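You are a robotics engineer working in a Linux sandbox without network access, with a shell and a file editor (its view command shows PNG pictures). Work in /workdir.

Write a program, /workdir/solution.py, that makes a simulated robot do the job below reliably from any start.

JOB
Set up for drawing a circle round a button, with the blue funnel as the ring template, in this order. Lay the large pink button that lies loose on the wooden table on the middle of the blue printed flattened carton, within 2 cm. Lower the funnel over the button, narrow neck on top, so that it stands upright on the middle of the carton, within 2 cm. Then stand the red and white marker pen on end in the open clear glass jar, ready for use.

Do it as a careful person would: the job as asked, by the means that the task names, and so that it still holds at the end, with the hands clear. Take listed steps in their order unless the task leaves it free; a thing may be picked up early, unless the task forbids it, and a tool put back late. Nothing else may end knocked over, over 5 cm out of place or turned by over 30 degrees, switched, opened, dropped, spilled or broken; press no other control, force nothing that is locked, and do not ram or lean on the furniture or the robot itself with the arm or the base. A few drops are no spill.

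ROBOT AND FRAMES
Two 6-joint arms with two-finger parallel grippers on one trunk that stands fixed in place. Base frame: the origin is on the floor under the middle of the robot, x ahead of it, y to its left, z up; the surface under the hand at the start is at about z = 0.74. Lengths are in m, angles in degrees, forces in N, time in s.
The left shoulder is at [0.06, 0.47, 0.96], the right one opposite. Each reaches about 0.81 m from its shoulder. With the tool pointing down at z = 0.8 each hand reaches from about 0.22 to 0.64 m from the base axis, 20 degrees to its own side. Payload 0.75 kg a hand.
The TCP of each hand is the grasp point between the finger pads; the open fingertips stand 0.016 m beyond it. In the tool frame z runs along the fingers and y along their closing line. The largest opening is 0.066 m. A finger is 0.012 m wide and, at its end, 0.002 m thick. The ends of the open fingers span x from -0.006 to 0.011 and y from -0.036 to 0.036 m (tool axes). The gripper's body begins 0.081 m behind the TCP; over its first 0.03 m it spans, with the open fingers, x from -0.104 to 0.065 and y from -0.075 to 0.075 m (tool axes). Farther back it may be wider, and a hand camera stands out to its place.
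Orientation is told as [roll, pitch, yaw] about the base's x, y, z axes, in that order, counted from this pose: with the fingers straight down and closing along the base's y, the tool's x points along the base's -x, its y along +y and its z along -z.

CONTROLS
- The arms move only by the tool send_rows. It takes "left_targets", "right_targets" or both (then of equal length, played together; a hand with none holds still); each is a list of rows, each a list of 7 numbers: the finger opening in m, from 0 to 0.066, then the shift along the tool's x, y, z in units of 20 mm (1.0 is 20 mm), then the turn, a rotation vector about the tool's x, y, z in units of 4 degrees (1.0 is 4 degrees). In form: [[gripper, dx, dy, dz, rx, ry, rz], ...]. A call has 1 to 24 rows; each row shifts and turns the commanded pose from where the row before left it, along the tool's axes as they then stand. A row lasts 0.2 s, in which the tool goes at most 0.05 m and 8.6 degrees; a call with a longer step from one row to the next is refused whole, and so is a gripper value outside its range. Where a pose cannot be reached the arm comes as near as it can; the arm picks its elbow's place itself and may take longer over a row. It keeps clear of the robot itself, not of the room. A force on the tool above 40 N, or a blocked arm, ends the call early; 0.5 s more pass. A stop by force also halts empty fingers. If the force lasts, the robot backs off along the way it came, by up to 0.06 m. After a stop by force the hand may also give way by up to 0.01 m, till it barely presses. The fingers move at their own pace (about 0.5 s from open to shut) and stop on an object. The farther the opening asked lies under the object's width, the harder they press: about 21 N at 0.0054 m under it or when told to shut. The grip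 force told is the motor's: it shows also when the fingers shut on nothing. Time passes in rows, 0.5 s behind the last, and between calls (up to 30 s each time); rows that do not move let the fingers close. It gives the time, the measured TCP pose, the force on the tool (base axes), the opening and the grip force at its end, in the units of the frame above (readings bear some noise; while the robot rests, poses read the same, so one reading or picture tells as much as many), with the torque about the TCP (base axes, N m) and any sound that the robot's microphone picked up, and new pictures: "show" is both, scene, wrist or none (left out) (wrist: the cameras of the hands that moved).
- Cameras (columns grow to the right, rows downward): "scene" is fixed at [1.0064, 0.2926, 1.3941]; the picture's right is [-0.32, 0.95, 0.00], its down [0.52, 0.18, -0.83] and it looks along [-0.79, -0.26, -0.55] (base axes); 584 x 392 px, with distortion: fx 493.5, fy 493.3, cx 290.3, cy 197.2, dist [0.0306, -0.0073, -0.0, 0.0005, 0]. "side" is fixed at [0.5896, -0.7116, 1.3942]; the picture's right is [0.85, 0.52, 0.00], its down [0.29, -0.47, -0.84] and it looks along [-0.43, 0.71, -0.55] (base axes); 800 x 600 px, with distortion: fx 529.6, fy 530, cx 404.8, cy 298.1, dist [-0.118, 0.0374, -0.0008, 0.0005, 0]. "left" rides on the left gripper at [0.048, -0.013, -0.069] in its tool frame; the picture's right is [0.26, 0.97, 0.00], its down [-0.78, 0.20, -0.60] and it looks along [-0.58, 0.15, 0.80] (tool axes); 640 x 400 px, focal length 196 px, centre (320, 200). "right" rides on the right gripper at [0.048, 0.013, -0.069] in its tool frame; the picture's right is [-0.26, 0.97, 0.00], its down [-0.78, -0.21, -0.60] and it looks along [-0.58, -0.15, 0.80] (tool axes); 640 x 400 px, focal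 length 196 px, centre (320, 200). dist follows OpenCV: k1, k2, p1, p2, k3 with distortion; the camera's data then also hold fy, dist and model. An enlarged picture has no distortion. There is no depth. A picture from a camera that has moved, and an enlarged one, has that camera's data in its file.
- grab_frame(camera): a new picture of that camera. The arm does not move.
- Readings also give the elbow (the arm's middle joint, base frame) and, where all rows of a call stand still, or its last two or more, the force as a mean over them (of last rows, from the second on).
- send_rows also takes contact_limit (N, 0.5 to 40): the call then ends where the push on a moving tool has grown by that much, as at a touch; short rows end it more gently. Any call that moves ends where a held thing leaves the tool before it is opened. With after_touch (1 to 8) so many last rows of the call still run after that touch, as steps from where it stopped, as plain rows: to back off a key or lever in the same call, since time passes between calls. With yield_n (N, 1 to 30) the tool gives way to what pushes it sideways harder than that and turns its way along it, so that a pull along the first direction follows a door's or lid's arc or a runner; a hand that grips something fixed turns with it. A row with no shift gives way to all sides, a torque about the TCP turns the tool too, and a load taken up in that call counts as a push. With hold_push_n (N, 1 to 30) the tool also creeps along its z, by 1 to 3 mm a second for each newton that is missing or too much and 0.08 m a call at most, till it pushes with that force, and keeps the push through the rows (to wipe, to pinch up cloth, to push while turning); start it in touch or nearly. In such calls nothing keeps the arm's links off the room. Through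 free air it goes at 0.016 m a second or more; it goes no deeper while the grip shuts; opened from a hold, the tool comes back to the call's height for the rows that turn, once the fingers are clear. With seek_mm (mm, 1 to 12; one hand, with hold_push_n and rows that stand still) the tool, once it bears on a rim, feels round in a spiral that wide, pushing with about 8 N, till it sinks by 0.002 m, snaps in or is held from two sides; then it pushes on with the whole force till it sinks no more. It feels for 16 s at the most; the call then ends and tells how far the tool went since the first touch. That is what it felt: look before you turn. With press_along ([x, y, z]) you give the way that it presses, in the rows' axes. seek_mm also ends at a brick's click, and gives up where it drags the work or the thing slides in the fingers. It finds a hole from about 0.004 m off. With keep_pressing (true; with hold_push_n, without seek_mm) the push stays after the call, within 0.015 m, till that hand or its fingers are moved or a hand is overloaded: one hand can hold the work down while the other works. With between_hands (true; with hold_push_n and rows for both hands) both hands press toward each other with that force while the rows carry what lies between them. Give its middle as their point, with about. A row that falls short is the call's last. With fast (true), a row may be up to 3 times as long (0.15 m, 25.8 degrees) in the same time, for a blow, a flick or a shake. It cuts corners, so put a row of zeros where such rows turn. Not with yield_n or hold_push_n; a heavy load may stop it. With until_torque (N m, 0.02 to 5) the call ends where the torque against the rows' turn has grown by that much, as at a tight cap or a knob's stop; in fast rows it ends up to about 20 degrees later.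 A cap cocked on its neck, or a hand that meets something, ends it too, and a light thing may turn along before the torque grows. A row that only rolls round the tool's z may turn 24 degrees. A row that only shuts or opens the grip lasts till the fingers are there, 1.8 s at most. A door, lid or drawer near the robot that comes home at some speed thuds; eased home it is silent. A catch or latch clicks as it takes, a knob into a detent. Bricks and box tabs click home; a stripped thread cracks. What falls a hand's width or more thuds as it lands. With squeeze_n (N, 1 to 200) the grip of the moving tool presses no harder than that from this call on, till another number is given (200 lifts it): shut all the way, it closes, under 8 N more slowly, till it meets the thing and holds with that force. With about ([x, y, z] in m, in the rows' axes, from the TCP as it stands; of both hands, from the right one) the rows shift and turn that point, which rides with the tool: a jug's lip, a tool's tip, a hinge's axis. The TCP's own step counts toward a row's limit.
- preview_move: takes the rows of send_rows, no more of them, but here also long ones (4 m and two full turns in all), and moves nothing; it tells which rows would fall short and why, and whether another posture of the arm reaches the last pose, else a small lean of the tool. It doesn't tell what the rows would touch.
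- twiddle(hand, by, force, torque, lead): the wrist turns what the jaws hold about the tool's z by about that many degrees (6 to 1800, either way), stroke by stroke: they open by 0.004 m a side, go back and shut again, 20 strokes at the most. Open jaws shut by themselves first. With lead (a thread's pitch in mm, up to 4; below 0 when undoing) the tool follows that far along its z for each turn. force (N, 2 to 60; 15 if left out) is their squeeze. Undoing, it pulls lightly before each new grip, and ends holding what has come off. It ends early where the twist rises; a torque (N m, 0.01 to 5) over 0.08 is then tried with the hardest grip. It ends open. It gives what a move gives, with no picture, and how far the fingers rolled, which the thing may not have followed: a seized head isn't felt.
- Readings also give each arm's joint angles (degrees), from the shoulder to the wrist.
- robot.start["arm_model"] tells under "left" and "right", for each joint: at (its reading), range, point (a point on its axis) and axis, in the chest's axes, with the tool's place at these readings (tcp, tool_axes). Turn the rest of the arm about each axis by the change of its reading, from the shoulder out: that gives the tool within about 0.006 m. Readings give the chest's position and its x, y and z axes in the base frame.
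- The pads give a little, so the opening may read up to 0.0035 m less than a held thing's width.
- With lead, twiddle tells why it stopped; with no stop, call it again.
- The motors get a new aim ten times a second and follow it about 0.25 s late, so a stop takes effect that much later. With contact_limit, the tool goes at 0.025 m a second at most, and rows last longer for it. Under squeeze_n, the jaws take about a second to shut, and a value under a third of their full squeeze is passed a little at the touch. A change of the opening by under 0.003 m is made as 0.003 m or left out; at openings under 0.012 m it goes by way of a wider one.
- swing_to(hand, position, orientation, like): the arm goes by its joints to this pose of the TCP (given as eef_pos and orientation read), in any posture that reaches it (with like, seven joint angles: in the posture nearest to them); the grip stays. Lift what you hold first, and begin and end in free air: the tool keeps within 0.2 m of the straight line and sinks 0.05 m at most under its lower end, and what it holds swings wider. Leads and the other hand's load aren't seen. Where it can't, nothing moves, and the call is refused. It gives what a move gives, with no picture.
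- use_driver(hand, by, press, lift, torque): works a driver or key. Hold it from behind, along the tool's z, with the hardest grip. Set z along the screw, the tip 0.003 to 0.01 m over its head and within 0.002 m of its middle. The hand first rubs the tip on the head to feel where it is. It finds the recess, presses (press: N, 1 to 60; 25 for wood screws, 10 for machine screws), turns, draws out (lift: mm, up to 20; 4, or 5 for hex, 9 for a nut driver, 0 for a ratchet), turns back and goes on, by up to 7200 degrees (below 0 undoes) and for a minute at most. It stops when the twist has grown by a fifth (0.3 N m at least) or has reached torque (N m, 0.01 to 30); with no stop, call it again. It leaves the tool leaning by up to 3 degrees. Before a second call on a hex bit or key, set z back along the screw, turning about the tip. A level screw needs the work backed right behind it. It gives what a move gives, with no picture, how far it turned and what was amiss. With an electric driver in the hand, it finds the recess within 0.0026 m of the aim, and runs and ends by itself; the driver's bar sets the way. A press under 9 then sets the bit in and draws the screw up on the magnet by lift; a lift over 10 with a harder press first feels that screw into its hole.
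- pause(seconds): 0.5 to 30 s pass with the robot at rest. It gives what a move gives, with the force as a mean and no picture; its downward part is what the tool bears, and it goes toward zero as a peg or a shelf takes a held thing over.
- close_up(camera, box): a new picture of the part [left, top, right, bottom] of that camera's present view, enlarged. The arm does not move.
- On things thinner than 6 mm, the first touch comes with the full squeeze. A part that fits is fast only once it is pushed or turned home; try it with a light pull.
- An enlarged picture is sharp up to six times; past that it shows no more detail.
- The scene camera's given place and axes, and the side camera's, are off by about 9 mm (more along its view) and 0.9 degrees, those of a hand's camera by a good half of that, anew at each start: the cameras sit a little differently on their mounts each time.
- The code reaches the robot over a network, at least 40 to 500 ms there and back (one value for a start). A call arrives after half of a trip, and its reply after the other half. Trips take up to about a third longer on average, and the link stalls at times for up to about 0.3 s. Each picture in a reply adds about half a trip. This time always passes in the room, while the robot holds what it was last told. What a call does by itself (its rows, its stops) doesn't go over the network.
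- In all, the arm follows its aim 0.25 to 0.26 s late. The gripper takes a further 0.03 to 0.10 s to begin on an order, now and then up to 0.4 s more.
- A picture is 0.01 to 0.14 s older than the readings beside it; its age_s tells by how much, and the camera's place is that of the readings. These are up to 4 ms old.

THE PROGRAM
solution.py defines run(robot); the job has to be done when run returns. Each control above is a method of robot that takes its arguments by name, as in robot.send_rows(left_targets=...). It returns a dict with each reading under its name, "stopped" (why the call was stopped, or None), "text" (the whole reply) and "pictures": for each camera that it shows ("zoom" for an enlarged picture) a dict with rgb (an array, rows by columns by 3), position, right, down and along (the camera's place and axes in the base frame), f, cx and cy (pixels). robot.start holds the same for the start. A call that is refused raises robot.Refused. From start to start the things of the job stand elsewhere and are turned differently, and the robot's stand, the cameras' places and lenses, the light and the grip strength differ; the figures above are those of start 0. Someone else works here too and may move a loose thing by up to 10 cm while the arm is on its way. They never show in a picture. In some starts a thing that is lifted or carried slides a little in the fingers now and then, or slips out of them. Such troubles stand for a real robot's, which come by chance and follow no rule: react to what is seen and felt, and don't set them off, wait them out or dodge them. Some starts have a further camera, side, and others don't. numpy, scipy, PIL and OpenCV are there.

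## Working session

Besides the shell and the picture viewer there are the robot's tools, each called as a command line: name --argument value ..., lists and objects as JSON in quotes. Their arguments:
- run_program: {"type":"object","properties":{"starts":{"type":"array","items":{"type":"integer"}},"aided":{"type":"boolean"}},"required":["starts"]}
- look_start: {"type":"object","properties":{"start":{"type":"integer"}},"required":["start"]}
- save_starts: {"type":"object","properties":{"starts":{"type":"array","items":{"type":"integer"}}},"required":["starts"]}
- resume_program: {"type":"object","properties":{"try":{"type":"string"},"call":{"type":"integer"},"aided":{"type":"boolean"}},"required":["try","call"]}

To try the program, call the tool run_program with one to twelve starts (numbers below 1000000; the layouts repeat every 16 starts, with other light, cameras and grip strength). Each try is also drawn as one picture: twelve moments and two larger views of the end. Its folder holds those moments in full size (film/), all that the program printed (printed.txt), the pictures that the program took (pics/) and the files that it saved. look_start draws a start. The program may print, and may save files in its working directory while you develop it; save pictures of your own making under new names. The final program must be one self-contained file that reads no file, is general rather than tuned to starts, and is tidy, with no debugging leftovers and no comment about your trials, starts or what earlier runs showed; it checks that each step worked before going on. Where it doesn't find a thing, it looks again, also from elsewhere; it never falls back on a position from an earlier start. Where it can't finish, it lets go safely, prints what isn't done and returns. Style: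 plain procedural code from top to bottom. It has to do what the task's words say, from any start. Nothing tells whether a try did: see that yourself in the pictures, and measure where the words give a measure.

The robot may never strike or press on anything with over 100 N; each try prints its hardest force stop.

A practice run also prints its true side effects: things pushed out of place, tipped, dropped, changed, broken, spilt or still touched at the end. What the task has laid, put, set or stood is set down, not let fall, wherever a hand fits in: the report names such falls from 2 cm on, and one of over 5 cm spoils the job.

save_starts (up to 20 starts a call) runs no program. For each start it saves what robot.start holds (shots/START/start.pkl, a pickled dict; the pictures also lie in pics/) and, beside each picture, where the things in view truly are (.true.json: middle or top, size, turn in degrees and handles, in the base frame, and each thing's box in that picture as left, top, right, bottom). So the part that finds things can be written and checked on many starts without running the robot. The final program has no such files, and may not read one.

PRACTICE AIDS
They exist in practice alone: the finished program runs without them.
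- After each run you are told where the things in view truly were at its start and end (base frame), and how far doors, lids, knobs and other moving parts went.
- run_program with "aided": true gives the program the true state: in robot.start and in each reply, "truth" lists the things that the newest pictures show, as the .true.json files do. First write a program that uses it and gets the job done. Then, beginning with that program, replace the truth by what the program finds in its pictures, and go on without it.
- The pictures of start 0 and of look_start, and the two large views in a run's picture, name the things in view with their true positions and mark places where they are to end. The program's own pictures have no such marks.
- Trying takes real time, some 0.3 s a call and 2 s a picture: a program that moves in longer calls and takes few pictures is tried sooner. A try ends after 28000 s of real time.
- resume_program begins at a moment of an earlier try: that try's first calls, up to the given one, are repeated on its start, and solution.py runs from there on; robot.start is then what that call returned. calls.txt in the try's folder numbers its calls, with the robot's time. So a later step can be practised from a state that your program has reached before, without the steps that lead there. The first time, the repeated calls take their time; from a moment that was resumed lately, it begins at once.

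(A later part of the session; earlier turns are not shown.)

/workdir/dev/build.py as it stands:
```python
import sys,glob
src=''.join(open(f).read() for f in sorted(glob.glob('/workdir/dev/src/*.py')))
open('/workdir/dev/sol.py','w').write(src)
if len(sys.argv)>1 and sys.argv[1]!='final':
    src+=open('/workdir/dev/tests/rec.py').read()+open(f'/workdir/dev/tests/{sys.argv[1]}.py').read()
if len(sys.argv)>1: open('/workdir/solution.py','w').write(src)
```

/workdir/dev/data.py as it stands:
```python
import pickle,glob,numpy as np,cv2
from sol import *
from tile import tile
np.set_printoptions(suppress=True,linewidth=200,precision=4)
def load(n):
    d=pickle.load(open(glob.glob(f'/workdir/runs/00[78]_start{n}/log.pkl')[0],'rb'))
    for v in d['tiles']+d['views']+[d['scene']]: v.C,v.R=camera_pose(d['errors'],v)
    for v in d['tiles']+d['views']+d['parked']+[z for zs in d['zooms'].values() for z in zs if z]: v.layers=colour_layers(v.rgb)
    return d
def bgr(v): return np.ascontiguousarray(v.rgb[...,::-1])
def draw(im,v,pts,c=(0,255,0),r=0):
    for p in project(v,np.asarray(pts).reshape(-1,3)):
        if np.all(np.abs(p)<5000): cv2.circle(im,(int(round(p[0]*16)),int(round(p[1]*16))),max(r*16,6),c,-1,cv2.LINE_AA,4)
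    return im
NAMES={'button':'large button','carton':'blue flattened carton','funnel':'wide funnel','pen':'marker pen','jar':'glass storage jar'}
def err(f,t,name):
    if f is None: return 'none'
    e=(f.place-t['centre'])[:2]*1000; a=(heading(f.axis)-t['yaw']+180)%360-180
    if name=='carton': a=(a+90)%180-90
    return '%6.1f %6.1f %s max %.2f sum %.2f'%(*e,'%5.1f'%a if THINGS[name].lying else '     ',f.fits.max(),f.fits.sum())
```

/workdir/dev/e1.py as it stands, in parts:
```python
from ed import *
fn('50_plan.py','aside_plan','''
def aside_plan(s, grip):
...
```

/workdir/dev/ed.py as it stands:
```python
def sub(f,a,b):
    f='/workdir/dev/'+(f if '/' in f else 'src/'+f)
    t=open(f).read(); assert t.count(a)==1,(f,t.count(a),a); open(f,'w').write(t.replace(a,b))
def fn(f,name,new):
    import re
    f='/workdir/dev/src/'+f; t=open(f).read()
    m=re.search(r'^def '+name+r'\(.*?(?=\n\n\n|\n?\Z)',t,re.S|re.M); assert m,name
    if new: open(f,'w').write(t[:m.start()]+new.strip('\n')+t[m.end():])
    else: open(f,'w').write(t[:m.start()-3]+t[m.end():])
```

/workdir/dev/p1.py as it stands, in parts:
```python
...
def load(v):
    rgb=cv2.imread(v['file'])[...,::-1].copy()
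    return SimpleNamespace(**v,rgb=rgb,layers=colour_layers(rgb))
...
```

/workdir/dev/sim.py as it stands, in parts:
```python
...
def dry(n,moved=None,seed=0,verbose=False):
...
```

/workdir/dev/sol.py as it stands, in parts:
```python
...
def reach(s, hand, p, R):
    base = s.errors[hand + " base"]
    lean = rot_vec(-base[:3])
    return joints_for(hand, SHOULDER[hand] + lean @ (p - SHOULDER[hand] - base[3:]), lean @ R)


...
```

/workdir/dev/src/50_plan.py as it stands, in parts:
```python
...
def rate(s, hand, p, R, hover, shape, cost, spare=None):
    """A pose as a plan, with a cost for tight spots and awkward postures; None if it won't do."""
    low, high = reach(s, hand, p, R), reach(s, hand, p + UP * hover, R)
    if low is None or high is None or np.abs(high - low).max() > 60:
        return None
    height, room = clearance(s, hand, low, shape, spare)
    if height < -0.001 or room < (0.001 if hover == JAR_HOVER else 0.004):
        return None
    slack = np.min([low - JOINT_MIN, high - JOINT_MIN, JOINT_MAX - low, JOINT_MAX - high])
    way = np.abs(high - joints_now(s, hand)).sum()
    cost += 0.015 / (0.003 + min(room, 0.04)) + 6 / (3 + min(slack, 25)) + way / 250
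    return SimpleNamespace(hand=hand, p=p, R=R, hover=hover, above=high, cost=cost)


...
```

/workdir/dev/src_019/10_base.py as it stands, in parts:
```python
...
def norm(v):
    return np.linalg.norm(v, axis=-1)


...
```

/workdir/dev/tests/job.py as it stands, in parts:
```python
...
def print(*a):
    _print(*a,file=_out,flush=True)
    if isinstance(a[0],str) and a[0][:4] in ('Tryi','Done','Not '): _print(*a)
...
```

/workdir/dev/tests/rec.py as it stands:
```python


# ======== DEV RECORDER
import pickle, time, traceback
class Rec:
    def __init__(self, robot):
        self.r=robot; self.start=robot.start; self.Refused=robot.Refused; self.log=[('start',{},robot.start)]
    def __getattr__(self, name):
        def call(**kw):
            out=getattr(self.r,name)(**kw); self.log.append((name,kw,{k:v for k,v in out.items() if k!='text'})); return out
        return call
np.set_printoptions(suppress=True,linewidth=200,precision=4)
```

run_program --starts '[2035,2018,2021,2022,2025,2027,2028,2029,2030,2031,2033,2036]'

```text
start 2035: the program ran to its end; ended at 422 s after 277 calls; force stops 0; side effects: none; picture: runs/025_start2035/film.png
truly, at the start (base frame, m): large button middle [0.644, -0.219, 0.742], turned 20.0 degrees; blue flattened carton middle [0.544, -0.028, 0.742], turned 13.0 degrees; wide funnel middle [0.534, -0.333, 0.777], turned 137.0 degrees; marker pen middle [0.487, 0.187, 0.749], turned -66.0 degrees; glass storage jar middle [0.477, 0.324, 0.806], turned -15.0 degrees
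truly, at the end (base frame, m): large button middle [0.544, -0.029, 0.745], turned 44.0 degrees; blue flattened carton middle [0.544, -0.028, 0.742], turned 13.0 degrees; wide funnel middle [0.544, -0.026, 0.781], turned 165.0 degrees; marker pen middle [0.474, 0.314, 0.812], turned 31.0 degrees; glass storage jar middle [0.477, 0.324, 0.806], turned -15.0 degrees
Done.

start 2018: the program ran to its end; ended at 395 s after 220 calls; force stops 0; side effects: none; picture: runs/025_start2018/film.png
truly, at the start (base frame, m): large button middle [0.606, -0.117, 0.742], turned -159.0 degrees; blue flattened carton middle [0.383, 0.033, 0.742], turned 174.0 degrees; wide funnel middle [0.313, -0.257, 0.777], turned -166.0 degrees; marker pen middle [0.329, 0.271, 0.749], turned 92.0 degrees; glass storage jar middle [0.499, 0.233, 0.806], turned 93.0 degrees; bag of safety pins middle [0.606, 0.156, 0.747], turned 90.0 degrees; bag of white labels middle [0.629, 0.163, 0.751], turned 90.0 degrees
truly, at the end (base frame, m): large button middle [0.382, 0.036, 0.745], turned -138.0 degrees; blue flattened carton middle [0.383, 0.033, 0.742], turned 174.0 degrees; wide funnel middle [0.383, 0.033, 0.781], turned -151.0 degrees; marker pen middle [0.496, 0.226, 0.812], turned -89.0 degrees; glass storage jar middle [0.499, 0.233, 0.806], turned 93.0 degrees
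Done.

start 2021: the program ran to its end; ended at 417 s after 270 calls; force stops 1, the hardest at 40 N; side effects: none; picture: runs/025_start2021/film.png
truly, at the start (base frame, m): large button middle [0.609, -0.109, 0.742], turned -2.0 degrees; blue flattened carton middle [0.361, 0.104, 0.742], turned 171.0 degrees; wide funnel middle [0.451, -0.14, 0.777], turned -29.0 degrees; marker pen middle [0.344, 0.402, 0.749], turned -76.0 degrees; glass storage jar middle [0.489, 0.309, 0.806], turned 178.0 degrees
truly, at the end (base frame, m): large button middle [0.362, 0.105, 0.745], turned 21.0 degrees; blue flattened carton middle [0.361, 0.104, 0.742], turned 171.0 degrees; wide funnel middle [0.359, 0.104, 0.781], turned 1.0 degrees; marker pen middle [0.495, 0.296, 0.812], turned -132.0 degrees; glass storage jar middle [0.489, 0.309, 0.806], turned 178.0 degrees
Trying again: stopped in row 4 (right hand): the force on the tool passed its limit at 40 N (the readings are from after the stop); the commanded pose is now the measured one
Done.

start 2022: the program ran to its end; ended at 385 s after 224 calls; force stops 0; side effects: none; picture: runs/025_start2022/film.png
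truly, at the start (base frame, m): large button middle [0.585, -0.118, 0.742], turned 86.0 degrees; blue flattened carton middle [0.309, -0.008, 0.742], turned -118.0 degrees; wide funnel middle [0.341, -0.304, 0.777], turned -167.0 degrees; marker pen middle [0.336, 0.231, 0.749], turned 164.0 degrees; glass storage jar middle [0.472, 0.328, 0.806], turned -37.0 degrees; bag of safety pins middle [0.606, 0.206, 0.747], turned 90.0 degrees; bag of white labels middle [0.629, 0.213, 0.751], turned 90.0 degrees
truly, at the end (base frame, m): large button middle [0.308, -0.009, 0.745], turned 116.0 degrees; blue flattened carton middle [0.309, -0.009, 0.742], turned -118.0 degrees; wide funnel middle [0.308, -0.008, 0.781], turned -137.0 degrees; marker pen middle [0.474, 0.347, 0.812], turned 26.0 degrees; glass storage jar middle [0.472, 0.328, 0.806], turned -37.0 degrees
Done.

start 2025: the program ran to its end; ended at 369 s after 213 calls; force stops 0; side effects: none; picture: runs/025_start2025/film.png
truly, at the start (base frame, m): large button middle [0.579, -0.198, 0.742], turned -4.0 degrees; blue flattened carton middle [0.394, -0.043, 0.742], turned -169.0 degrees; wide funnel middle [0.422, -0.323, 0.777], turned 69.0 degrees; marker pen middle [0.365, 0.208, 0.749], turned 0.0 degrees; glass storage jar middle [0.396, 0.283, 0.806], turned -162.0 degrees; bag of safety pins middle [0.656, 0.155, 0.747], turned 90.0 degrees
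truly, at the end (base frame, m): large button middle [0.394, -0.041, 0.745], turned 17.0 degrees; blue flattened carton middle [0.394, -0.043, 0.742], turned -169.0 degrees; wide funnel middle [0.395, -0.043, 0.781], turned 94.0 degrees; marker pen middle [0.321, 0.351, 0.812], turned 137.0 degrees; glass storage jar middle [0.318, 0.341, 0.806], turned -161.0 degrees
Done.

start 2027: the program ran to its end; ended at 369 s after 214 calls; force stops 0; side effects: none; picture: runs/025_start2027/film.png
truly, at the start (base frame, m): large button middle [0.561, -0.066, 0.742], turned -133.0 degrees; blue flattened carton middle [0.371, 0.09, 0.742], turned 18.0 degrees; wide funnel middle [0.423, -0.157, 0.777], turned -123.0 degrees; marker pen middle [0.374, 0.299, 0.749], turned 17.0 degrees; glass storage jar middle [0.533, 0.327, 0.806], turned -165.0 degrees; bag of safety pins middle [0.606, 0.156, 0.747], turned 90.0 degrees; bag of white labels middle [0.629, 0.163, 0.751], turned 90.0 degrees
truly, at the end (base frame, m): large button middle [0.37, 0.089, 0.745], turned -103.0 degrees; blue flattened carton middle [0.371, 0.09, 0.742], turned 18.0 degrees; wide funnel middle [0.372, 0.092, 0.781], turned -95.0 degrees; marker pen middle [0.539, 0.316, 0.812], turned -73.0 degrees; glass storage jar middle [0.533, 0.327, 0.806], turned -165.0 degrees
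Done.

start 2028: the program ran to its end; ended at 416 s after 275 calls; force stops 0; side effects: none; picture: runs/025_start2028/film.png
truly, at the start (base frame, m): large button middle [0.606, -0.146, 0.742], turned 58.0 degrees; blue flattened carton middle [0.317, 0.136, 0.742], turned -1.0 degrees; wide funnel middle [0.451, -0.281, 0.777], turned 8.0 degrees; marker pen middle [0.371, 0.31, 0.749], turned -70.0 degrees; glass storage jar middle [0.539, 0.373, 0.806], turned 40.0 degrees; bag of safety pins middle [0.606, 0.205, 0.747], turned 90.0 degrees; bag of white labels middle [0.629, 0.212, 0.751], turned 90.0 degrees; bag of olive buttons middle [0.682, 0.271, 0.747], turned 90.0 degrees
truly, at the end (base frame, m): large button middle [0.316, 0.136, 0.745], turned 97.0 degrees; blue flattened carton middle [0.317, 0.136, 0.742], turned 0.0 degrees; wide funnel middle [0.317, 0.138, 0.781], turned 99.0 degrees; marker pen middle [0.544, 0.368, 0.812], turned -94.0 degrees; glass storage jar middle [0.539, 0.373, 0.806], turned 40.0 degrees
Trying again: stopped in row 6 (left hand): the held thing left the tool; the commanded pose is now the measured one
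Done.

start 2029: the program ran to its end; ended at 486 s after 268 calls; force stops 0; side effects: none; picture: runs/025_start2029/film.png
truly, at the start (base frame, m): large button middle [0.576, -0.105, 0.742], turned 116.0 degrees; blue flattened carton middle [0.361, 0.077, 0.742], turned 33.0 degrees; wide funnel middle [0.422, -0.149, 0.777], turned -50.0 degrees; marker pen middle [0.348, 0.28, 0.749], turned 163.0 degrees; glass storage jar middle [0.525, 0.303, 0.806], turned 89.0 degrees
truly, at the end (base frame, m): large button middle [0.361, 0.073, 0.745], turned 142.0 degrees; blue flattened carton middle [0.364, 0.076, 0.742], turned 32.0 degrees; wide funnel middle [0.363, 0.078, 0.781], turned -26.0 degrees; marker pen middle [0.526, 0.314, 0.812], turned 65.0 degrees; glass storage jar middle [0.525, 0.303, 0.806], turned 89.0 degrees
Done.

start 2030: the program ran to its end; ended at 456 s after 257 calls; force stops 0; side effects: none; picture: runs/025_start2030/film.png
truly, at the start (base frame, m): large button middle [0.634, -0.147, 0.742], turned -172.0 degrees; blue flattened carton middle [0.457, -0.004, 0.742], turned -120.0 degrees; wide funnel middle [0.453, -0.264, 0.777], turned -62.0 degrees; marker pen middle [0.299, 0.264, 0.749], turned -9.0 degrees; glass storage jar middle [0.448, 0.292, 0.806], turned 121.0 degrees
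truly, at the end (base frame, m): large button middle [0.454, -0.004, 0.745], turned -152.0 degrees; blue flattened carton middle [0.457, -0.004, 0.742], turned -120.0 degrees; wide funnel middle [0.457, -0.005, 0.781], turned -42.0 degrees; marker pen middle [0.451, 0.281, 0.812], turned -18.0 degrees; glass storage jar middle [0.448, 0.292, 0.806], turned 121.0 degrees
Done.

start 2031: the program ran to its end; ended at 346 s after 221 calls; force stops 0; side effects: none; picture: runs/025_start2031/film.png
truly, at the start (base frame, m): large button middle [0.577, -0.097, 0.742], turned 139.0 degrees; blue flattened carton middle [0.391, 0.003, 0.742], turned -30.0 degrees; wide funnel middle [0.338, -0.236, 0.777], turned -169.0 degrees; marker pen middle [0.395, 0.361, 0.749], turned -108.0 degrees; glass storage jar middle [0.517, 0.238, 0.806], turned 165.0 degrees; bag of safety pins middle [0.656, 0.205, 0.747], turned 90.0 degrees
truly, at the end (base frame, m): large button middle [0.39, 0.001, 0.745], turned 157.0 degrees; blue flattened carton middle [0.389, 0.001, 0.742], turned -30.0 degrees; wide funnel middle [0.388, 0.002, 0.781], turned -154.0 degrees; marker pen middle [0.528, 0.242, 0.812], turned -129.0 degrees; glass storage jar middle [0.517, 0.238, 0.806], turned 165.0 degrees
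Done.

start 2033: the program ran to its end; ended at 477 s after 296 calls; force stops 0; side effects: none; picture: runs/025_start2033/film.png
truly, at the start (base frame, m): large button middle [0.59, -0.127, 0.742], turned 8.0 degrees; blue flattened carton middle [0.321, 0.015, 0.742], turned 35.0 degrees; wide funnel middle [0.264, -0.257, 0.777], turned -43.0 degrees; marker pen middle [0.259, 0.238, 0.749], turned 117.0 degrees; glass storage jar middle [0.365, 0.242, 0.806], turned -21.0 degrees; bag of safety pins middle [0.556, 0.205, 0.747], turned 90.0 degrees; bag of white labels middle [0.579, 0.212, 0.751], turned 90.0 degrees; bag of black cord ends middle [0.615, 0.121, 0.747], turned 90.0 degrees
truly, at the end (base frame, m): large button middle [0.32, 0.015, 0.745], turned 37.0 degrees; blue flattened carton middle [0.321, 0.015, 0.742], turned 34.0 degrees; wide funnel middle [0.322, 0.016, 0.781], turned -23.0 degrees; marker pen middle [0.365, 0.228, 0.812], turned -83.0 degrees; glass storage jar middle [0.365, 0.242, 0.806], turned -21.0 degrees
Done.

start 2036: the program ran to its end; ended at 505 s after 274 calls; force stops 0; side effects: none; picture: runs/025_start2036/film.png
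truly, at the start (base frame, m): large button middle [0.537, -0.011, 0.742], turned 56.0 degrees; blue flattened carton middle [0.336, 0.115, 0.742], turned -105.0 degrees; wide funnel middle [0.294, -0.25, 0.777], turned -67.0 degrees; marker pen middle [0.295, 0.44, 0.749], turned 2.0 degrees; glass storage jar middle [0.509, 0.39, 0.806], turned 7.0 degrees; bag of safety pins middle [0.606, 0.256, 0.747], turned 90.0 degrees
truly, at the end (base frame, m): large button middle [0.335, 0.115, 0.745], turned 81.0 degrees; blue flattened carton middle [0.336, 0.115, 0.742], turned -105.0 degrees; wide funnel middle [0.336, 0.115, 0.781], turned 42.0 degrees; marker pen middle [0.506, 0.374, 0.811], turned -90.0 degrees; glass storage jar middle [0.509, 0.39, 0.806], turned 7.0 degrees
Done.
```

```bash
cd /workdir; grep -n -v -e 'send_rows$' -e 'close_up$' -e 'grab_frame$' runs/025_start2021/calls.txt | cut -c1-200 | head; awk 'NR>=60 && NR<=190' runs/025_start2021/calls.txt | awk '{printf "%s:%s:%s ", $1,$2,substr($4,1,1)}' | fold -w 200; ls runs/025_start2021/film
```

```text
60:140.4:c 61:140.6:c 62:140.7:g 63:141.4:c 64:141.5:g 65:142.3:c 66:146.0:s 67:147.4:s 68:152.8:s 69:155.7:s 70:155.8:c 71:155.9:g 72:156.2:g 73:156.7:c 74:158.2:s 75:159.3:s 76:160.5:s 77:161.6:s 78
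:162.6:s 79:163.9:s 80:166.3:s 81:168.4:s 82:173.8:s 83:174.6:s 84:174.6:c 85:174.7:g 86:174.8:g 87:175.6:c 88:178.4:s 89:179.8:s 90:180.8:s 91:181.7:s 92:182.4:s 93:183.8:s 94:186.9:s 95:192.3:s 96:1
95.1:s 97:196.8:s 98:196.9:c 99:197.0:g 100:197.6:c 101:197.7:g 102:198.6:c 103:199.1:c 104:199.1:g 105:199.8:c 106:199.9:g 107:200.7:c 108:200.9:c 109:200.9:g 110:201.6:c 111:201.7:g 112:202.4:c 113:
207.7:s 114:209.0:s 115:214.4:s 116:215.3:s 117:215.4:c 118:215.5:g 119:215.8:g 120:216.3:c 121:218.7:s 122:219.8:s 123:221.1:s 124:222.0:s 125:223.0:s 126:223.9:s 127:225.5:s 128:227.6:s 129:230.0:s 
130:235.1:s 131:235.2:c 132:235.3:g 133:235.5:g 134:236.3:c 135:238.6:s 136:244.9:s 137:246.5:s 138:247.8:s 139:249.0:s 140:249.9:s 141:251.0:s 142:252.3:s 143:254.9:s 144:260.2:s 145:261.0:s 146:262.
9:s 147:263.0:c 148:263.1:g 149:263.8:c 150:263.9:g 151:264.5:c 152:265.0:c 153:265.1:g 154:265.8:c 155:265.9:g 156:266.6:c 157:266.7:c 158:266.8:g 159:267.5:c 160:267.6:g 161:268.3:c 162:272.3:s 163:
273.4:s 164:278.8:s 165:281.6:s 166:281.6:c 167:281.7:g 168:282.4:c 169:282.5:g 170:285.2:s 171:287.4:s 172:288.5:s 173:289.7:s 174:290.8:s 175:291.8:s 176:293.3:s 177:295.7:s 178:297.5:s 179:302.0:s 
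180:302.1:c 181:302.2:g 182:302.7:c 183:302.8:g 184:305.0:s 185:306.6:s 186:307.7:s 187:308.7:s 188:309.6:s 189:311.4:s 190:314.0:s 00_0s.png
01_24s.png
02_47s.png
03_74s.png
04_92s.png
05_135s.png
06_164s.png
07_208s.png
08_248s.png
09_296s.png
10_366s.png
11_417s.png
```

View /workdir/runs/025_start2021/film.png

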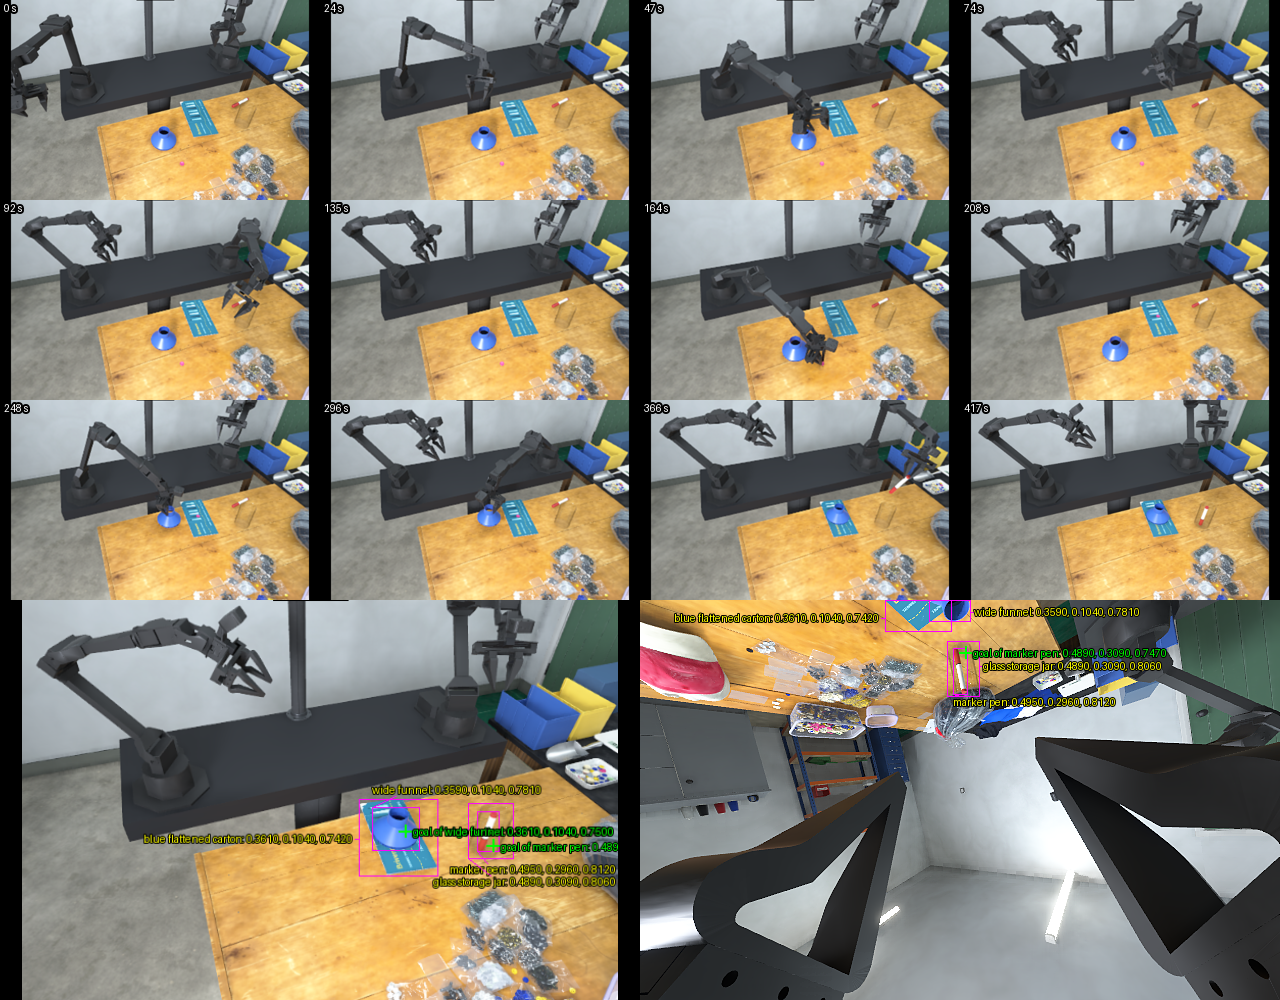

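View /workdir/runs/025_start2025/film.png

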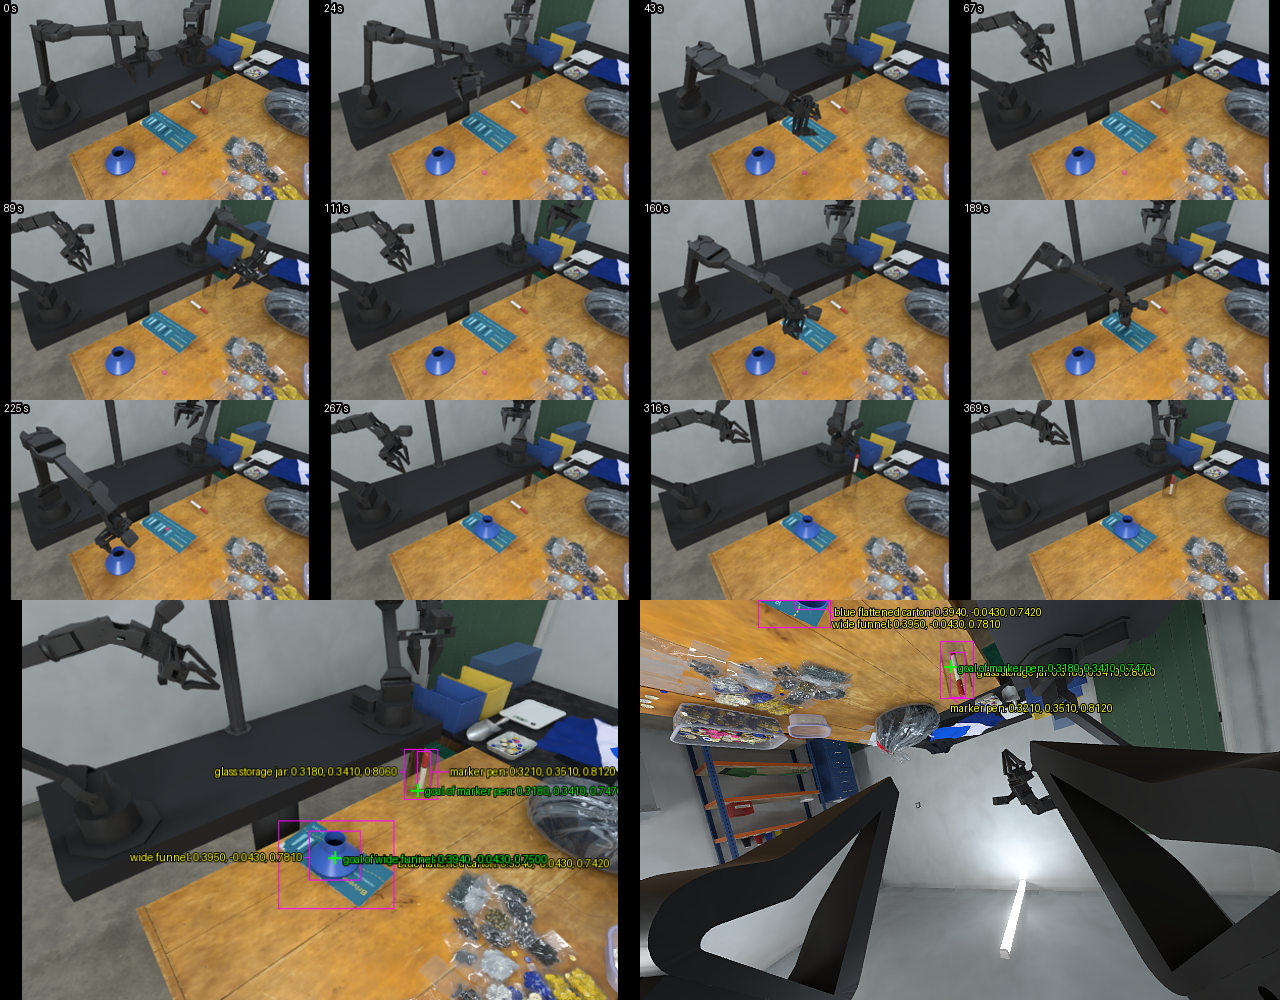

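```bash
cd /workdir; cat dev/src/10_base.py | sed -n 1,114p; python3 - <<'E'
import pickle,glob,numpy as np
np.set_printoptions(suppress=True,precision=1,linewidth=200)
rows=[]
for f in glob.glob('runs/0[12][0-9]_*/log.pkl'):
    if f[5:8] not in('013','014','019','020','024'): continue
    for n,k,r in pickle.load(open(f,'rb')):
        for h in('left','right'):
            if h+'_targets' in k:
                rows.append([*r[h+'_joint angles'],np.linalg.norm(r[h+'_ft_force']),r[h+'_eef_pos'][2],r[h+'_grip_force']])
R=np.array(rows); air=R[R[:,8]>0.775]
print(len(air))
for lo,hi in((0,15),(15,20),(20,25),(25,30),(30,35),(35,40),(40,50),(50,70),(70,100),(100,170)):
    a=air[(air[:,3]>=lo)&(air[:,3]<hi)]
    if len(a): print(lo,hi,len(a),np.percentile(a[:,7],[50,90,99,100]))
print(air[np.argsort(-air[:,7])[:15]])
E
```

```text
"""Lay the button on the carton, lower the funnel over it and stand the pen in the jar.

The wood grain of the table serves as a calibration target: matching it between the
scene camera and the hand cameras gives the errors of the cameras and of the joint
readings. Things are then found by fitting their known shapes to fresh pictures.
Lengths are in metres and angles in degrees.
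"""
from contextlib import suppress
from itertools import product
from types import SimpleNamespace

import cv2
import numpy as np
from scipy.spatial.transform import Rotation

TABLE = 0.74
UP = np.array([0.0, 0.0, 1.0])
WORK_AREA = (0.15, 0.78, -0.52, 0.60)  # x from, x to, y from, y to


class Trouble(Exception):
    """A step did not go as planned."""


# ---------------------------------------------------------------- geometry


def rot_y(degrees):
    c, s = np.cos(np.radians(degrees)), np.sin(np.radians(degrees))
    return np.array([[c, 0, s], [0, 1, 0], [-s, 0, c]])


def rot_z(degrees):
    c, s = np.cos(np.radians(degrees)), np.sin(np.radians(degrees))
    return np.array([[c, -s, 0], [s, c, 0], [0, 0, 1]])


def rot_vec(degrees):
    return cv2.Rodrigues(np.radians(np.asarray(degrees, float)))[0]


def turn_of(R):
    return Rotation.from_matrix(R).as_rotvec(degrees=True)


def norm(v):
    return np.linalg.norm(v, axis=-1)


def unit(v):
    return v / np.maximum(norm(v), 1e-9)[..., None]


def heading(v):
    return np.degrees(np.arctan2(v[1], v[0]))


def level(degrees):
    """Horizontal unit vectors with these headings."""
    a = np.radians(degrees)
    return np.stack([np.cos(a), np.sin(a), np.zeros_like(a)], -1)


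def at_height(point, z):
    return np.array([point[0], point[1], z])


# ---------------------------------------------------------------- arm kinematics

HANDS = ("right", "left")
MIRROR = {"right": 1, "left": -1}
SHOULDER = {"right": np.array([0.06, -0.47, 0.96]), "left": np.array([0.06, 0.47, 0.96])}
UPPER_ARM = np.array([0.06, 0.0, 0.3])
FOREARM = 0.3
WRIST_TO_TCP = 0.1997
JOINT_MIN = np.array([-100, -80, 24, -160, 16, -168])
JOINT_MAX = np.array([100, 68, 160, 160, 120, 168])


def arm_frames(hand, q):
    """Elbow, wrist, TCP and tool axes for six joint angles."""
    m = MIRROR[hand]
    base = rot_z(m * q[0])
    elbow = SHOULDER[hand] + base @ rot_y(q[1]) @ UPPER_ARM
    forearm = base @ rot_y(q[1] + q[2])
    wrist = elbow + FOREARM * forearm[:, 2]
    R = forearm @ rot_z(m * q[3]) @ rot_y(q[4]) @ rot_z(m * q[5])
    return elbow, wrist, wrist + WRIST_TO_TCP * R[:, 2], R


def tool_pose(hand, q):
    return arm_frames(hand, q)[2:]


def joints_for(hand, p, R):
    """Joint angles of the elbow-up posture for a tool pose, or None if it is out of reach."""
    m = MIRROR[hand]
    w = p - WRIST_TO_TCP * R[:, 2] - SHOULDER[hand]
    upper, span, out = norm(UPPER_ARM), norm(w), np.hypot(w[0], w[1])
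    cosine = (upper ** 2 + span ** 2 - FOREARM ** 2) / (2 * upper * span)
    if abs(cosine) > 1:
        return None
    lean = np.arctan2(out, w[2]) - np.arccos(cosine)
    forearm = np.degrees(np.arctan2(out - upper * np.sin(lean), w[2] - upper * np.cos(lean)))
    shoulder = np.degrees(lean - np.arctan2(UPPER_ARM[0], UPPER_ARM[2]))
    M = (rot_z(heading(w)) @ rot_y(forearm)).T @ R
    q = np.array([m * heading(w), shoulder, forearm - shoulder, m * heading(M[:, 2]),
                  np.degrees(np.arccos(np.clip(M[2, 2], -1, 1))), m * heading((-M[2, 0], M[2, 1]))])
    return q if np.all(q >= JOINT_MIN) and np.all(q <= JOINT_MAX) else None


def tool_axes(azimuth, tilt, flipped=False):
    """Fingers leaning by tilt towards azimuth; the hand camera trails unless flipped."""
    return rot_z(azimuth) @ rot_y(180 - tilt) @ rot_z(180 if flipped else 0)
4921
30 35 4 [21.2 31.  31.2 31.2]
35 40 51 [10.5 31.9 35.7 37.1]
40 50 322 [12.1 30.  33.9 35.4]
50 70 1043 [22.  27.  30.1 32.5]
70 100 986 [14.7 19.6 22.5 24.9]
100 170 2515 [ 7.8 13.  16.4 19.7]
[[50.  57.1  0.  38.2 -3.  76.  -0.1 37.1  0.8 13. ]
 [61.  52.8  0.  44.1  0.2 66.4 -9.3 35.4  0.9 11.8]
 [62.9 56.9  0.  40.6 -1.9 63.1 -8.1 34.9  0.8 11.6]
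 [35.4 57.7  0.  49.4 -0.3 54.7 10.8 34.3  0.8  0. ]
 [63.1 58.3  0.  39.2 -1.3 63.4 -8.4 34.2  0.8 11.6]
 [30.3 59.7  0.  45.2 -1.7 52.1 -0.5 33.9  0.8  0. ]
 [68.2 55.1  0.  41.9 -7.8 62.9 25.5 33.8  0.9 13.3]
 [53.4 55.1  0.  38.6  1.9 87.4 -2.5 33.7  0.9 12.3]
 [29.9 60.3  0.  46.1 -1.6 50.1 -1.1 33.6  0.8 26.3]
 [52.8 53.6  0.  41.3  2.  86.2 -2.4 33.2  0.9 12. ]
 [56.7 55.7  0.  40.2  0.9 78.5 -2.9 33.1  0.9 11.6]
 [30.  59.6  0.  46.  -1.9 50.3 -0.8 33.1  0.8  0. ]
 [67.9 54.9  0.  45.2 -7.4 59.4 25.1 32.8  0.8 14.3]
 [35.3 57.6  0.  49.8  0.  54.6 10.7 32.5  0.8  0.1]
 [62.7 55.5  0.  39.3  0.4 69.2 -7.6 32.5  0.9 13.7]]
```

```bash
cd /workdir; cat dev/sim.py | head -90; grep -h ' lower ' runs/0{14,19,20}_*/dev.txt | awk '{for(i=1;i<=NF;i++) if($i=="tilt") t=$(i+1); z=$0; sub(/\].*/,"",z); n=split(z,a," "); k=(a[n]>0.86?"jar":(a[n]>0.79?"funnel":"low")); print k,$4,t}' | sort | uniq -c | sort -k2,2 -k3,3 -k4n | awk '{printf "%s %s tilt %s: %s; ",$2,$3,$4,$1}' | fold -w 200
```

```text
"""kinematic dry run of the job logic with perfect perception"""
from data import *
import sol,copy,sys,time
F=pickle.load(open('fakes.pkl','rb'))
RAD={'button':.012,'funnel':.066,'jar':.041}
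def outline(name,t):
    if name=='pen': return t.place+np.outer(np.linspace(-.067,.067,12),t.axis),.01
    if name=='carton': return np.array([t.place+a*t.axis+b*np.cross(UP,t.axis) for a in np.linspace(-.13,.13,14) for b in np.linspace(-.06,.06,7)]),.01
    return t.place[None],RAD[name]
def shuffle(s,name,rng,edge):
    t=s.things[name]; p0=t.place.copy()
    for _ in range(200):
        t.place=p0+level(rng.uniform(0,360))*rng.uniform(.04,.1); a,r=outline(name,t)
        if a[:,0].min()-r<edge or sol.clutter_height(s,a).max()>0: continue
        if all(norm((a[:,None]-outline(k,o)[0])[...,:2]).min()>r+outline(k,o)[1]+.005 for k,o in s.things.items() if k!=name): return
    t.place=p0
def dry(n,moved=None,seed=0,verbose=False):
    s=copy.deepcopy(F[n]); rng=np.random.default_rng(seed)
    edge=min(outline(k,t)[0][:,0].min()-outline(k,t)[1] for k,t in s.things.items())
    if moved: shuffle(s,moved,rng,edge)
    s.pen_in_jar=False; s.set_down=set(); s.ready=True; s.opening={h:OPEN for h in HANDS}; s.lead={}; W=SimpleNamespace(things=copy.deepcopy(s.things),injar=False); log=[]
    start=copy.deepcopy(s.things)
    def follow(s,h,path,**k):
        if s.grip and s.grip.hand==h:
            for q in path:
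                p,R=sol.true_pose(s.errors,h,q); c=p+R@s.grip.place
                st=log[-1]; st['top']=max(st['top'],c[2]-.74); st['x']=min(st['x'],c[0]); st['n']+=1
        s.reply[h+'_joint angles']=np.insert(path[-1],2,0)
    def set_fingers(s,h,o,**k):
        s.opening[h]=o
        if o==0: log.append(dict(name=cur[0],hand=h,top=0,x=9,n=0))
        elif s.grip:
            p,R=sol.pose_now(s,h); t=SimpleNamespace(place=p+R@s.grip.place,axis=R@s.grip.axis)
            if s.grip.name=='pen' and abs(t.axis[2])>.9: W.injar=True; W.things.pop('pen'); log[-1]['cap']=t.axis[2]>0
            else: W.things[s.grip.name]=t
    def notice(s,v,name,area):
        if name not in W.things: return False
        s.things[name]=copy.deepcopy(W.things[name]); return True
    def held(s,v):
        p,R=sol.pose_now(s,s.grip.hand); return SimpleNamespace(place=p+R@s.grip.place,axis=R@s.grip.axis)
    cur=[None]; msgs=[]
    def nxt(s): cur[0]=NEXT(s); return cur[0]
    sol.follow=follow; sol.set_fingers=set_fingers; sol.notice=notice; sol.look=lambda *a:[]; sol.holds=lambda s:True; sol.find_held_pen=held
    sol.pen_stands_in_jar=lambda s,v:W.injar; sol.new_state=lambda r:s; sol.next_thing=nxt; sol.search=lambda s,n:notice(s,0,n,0); sol.print=msgs.append; sol.MOST_ROUNDS=8
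    s.robot=SimpleNamespace(Refused=KeyboardInterrupt)
    t0=time.time(); sol.run(s.robot)
    ok=msgs==['Done.']
    return ok,'%2d %-6s %3d %s %.0fs '%(n%16,moved or '',seed,'ok  ' if ok else 'FAIL',time.time()-t0)+' '.join('%s%s(top %.0f x %.0f n %d)%s'%(l['name'][0],l['hand'][0].upper(),l['top']*100,l['x']*100,l['n'],{True:'cap',False:'plug',None:''}[l.get('cap')]) for l in log)+('' if ok else ' edge %.2f '%edge+str(list(dict.fromkeys(msgs)))+' '+' '.join('%s %.3f %.3f'%(k,*t.place[:2]) for k,t in start.items())+' hd %.0f'%heading(start['pen'].axis))
NEXT=sol.next_thing
if __name__=='__main__':
    from multiprocessing import Pool
    jobs=[(n,None,0) for n in range(16,32)] if len(sys.argv)<2 else [(n,m,k*100+n) for k in range(int(sys.argv[2])) for m in sys.argv[1].split(',') for n in range(16,32)]
    with Pool(2) as P:
        R=P.starmap(dry,jobs,1)
    for ok,t in R:
        if len(sys.argv)<2 or not ok or t.count('top')>4: print(t)
    print(sum(ok for ok,t in R),'of',len(R))
funnel right tilt 0: 28; funnel right tilt 5: 11; funnel right tilt 10: 7; funnel right tilt 15: 10; funnel right tilt 20: 15; funnel right tilt 25: 7; jar left tilt 34: 1; jar left tilt 40: 4; jar le
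ft tilt 41: 1; jar left tilt 42: 3; jar left tilt 43: 3; jar left tilt 44: 1; jar left tilt 45: 16; jar left tilt 46: 2; jar left tilt 49: 1; jar left tilt 50: 1; low left tilt 0: 34; low left tilt 1:
 1; low left tilt 3: 1; low left tilt 30: 2; low left tilt 40: 4; low left tilt 45: 29; low left tilt 50: 4; low right tilt 5: 2; low right tilt 10: 10; low right tilt 15: 6; low right tilt 20: 17; lo
w right tilt 25: 21; low right tilt 30: 12; 
```

```bash
cd /workdir; cat > dev/sim5.py <<'E'
"""elbow angle and tilt of each lowering"""
from sim import *
import sim
L=sol.lower
def job(n):
    out=[]
    def lower(s,plan,beyond):
        q=reach(s,plan.hand,plan.p,plan.R); out.append('%s%d/%d'%(plan.hand[0],np.degrees(np.arccos(min(1,-plan.R[2,2]))).round(),min(q[2],plan.above[2]))); return L(s,plan,beyond)
    sol.lower=lower; ok,t=dry(n); return '%2d %s '%(n%16,ok)+' '.join(o.ljust(7) for o in out)
from multiprocessing import Pool
with Pool(2) as P: print('\n'.join(P.map(job,range(16,32),1)))
E
export OMP_NUM_THREADS=1; python3 dev/build.py; (cd dev; python3 sim5.py); python3 - <<'E'
import sys; sys.path.insert(0,'dev')
from ed import *
sub('50_plan.py','''    cost += 0.015 / (0.003 + min(room, 0.04)) + 6 / (3 + min(slack, 25)) + way / 250
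''','''    stretch = max(0, 52 - min(low[2], high[2]))  # in a straight arm, joint friction reads as a large force
    cost += 0.015 / (0.003 + min(room, 0.04)) + 6 / (3 + min(slack, 25)) + way / 250 + stretch / 25
''')
E
python3 dev/build.py; (cd dev; python3 sim5.py)
```

```text
 0 True r10/74  r10/58  r5/141  r5/44   l40/65  l50/106
 1 True r20/52  r20/85  r0/129  r0/55   l0/133  l0/142  l45/119 l45/110
 2 True r25/53  r25/75  r5/125  r5/38   l45/136 l45/89 
 3 True r25/60  r25/51  r20/100 r20/37  l0/75   l0/68   l50/57  l40/83 
 4 True r30/55  r30/62  r20/119 r20/40  l0/143  l0/143  l45/98  l45/85 
 5 True r25/48  r25/54  r20/95  r20/42  l45/137 l45/102
 6 True r15/47  r15/88  r0/123  r0/68   l40/60  l50/77 
 7 True r20/53  r20/65  r10/112 r10/44  l0/128  l0/131  l45/101 l45/88 
 8 True r25/47  r25/64  r15/123 r15/43  l0/141  l0/143  l45/113 l45/98 
 9 True r10/55  r10/75  r0/105  r0/58   l45/50  l45/88 
10 True r10/62  r10/56  r5/117  r5/43   l0/146  l0/142  l45/141 l45/115
11 True r25/58  r25/59  r15/100 r15/36  l40/137 l50/98 
12 True r30/65  r30/56  r25/106 r25/42  l45/142 l45/95 
13 True r20/55  r20/58  r15/98  r15/47  l0/119  l0/123  l40/73  l50/67 
14 True r25/45  r25/69  r10/102 r10/39  l0/128  l0/125  l45/135 l45/106
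15 True r20/48  r20/76  r0/113  r0/38   l45/105 l45/85 
 0 True r10/74  r10/58  r5/141  r5/44   l40/65  l50/106
 1 True r20/52  r20/85  r0/129  r0/55   l0/133  l0/142  l45/119 l45/110
 2 True r25/53  r25/75  r10/129 r10/50  l45/136 l45/89 
 3 True r25/60  r25/51  r30/99  r30/53  l0/75   l0/68   l50/57  l40/83 
 4 True r30/55  r30/62  r25/121 r25/51  l0/143  l0/143  l45/98  l45/85 
 5 True r30/57  r30/62  r25/93  r25/52  l45/137 l45/102
 6 True r20/56  r20/86  r0/123  r0/68   l40/60  l50/77 
 7 True r20/53  r20/65  r15/116 r15/55  l0/128  l0/131  l45/101 l45/88 
 8 True r30/56  r30/69  r20/116 r20/52  l0/141  l0/143  l45/113 l45/98 
 9 True r10/55  r10/75  r0/105  r0/58   l45/50  l45/88 
10 True r10/62  r10/56  r10/121 r10/54  l0/146  l0/142  l45/141 l45/115
11 True r25/58  r25/59  r20/104 r20/49  l40/137 l50/98 
12 True r30/65  r30/56  r30/108 r30/52  l45/142 l45/95 
13 True r20/55  r20/58  r15/98  r15/47  l0/119  l0/123  l40/73  l50/67 
14 True r30/55  r30/75  r15/107 r15/51  l0/128  l0/125  l45/135 l45/106
15 True r20/48  r20/76  r5/117  r5/50   l45/105 l45/85 
```

```bash
cd /workdir; python3 dev/build.py final; awk 'length>120' solution.py | wc -l; cp solution.py dev/final_026.py
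```

```text
0
```

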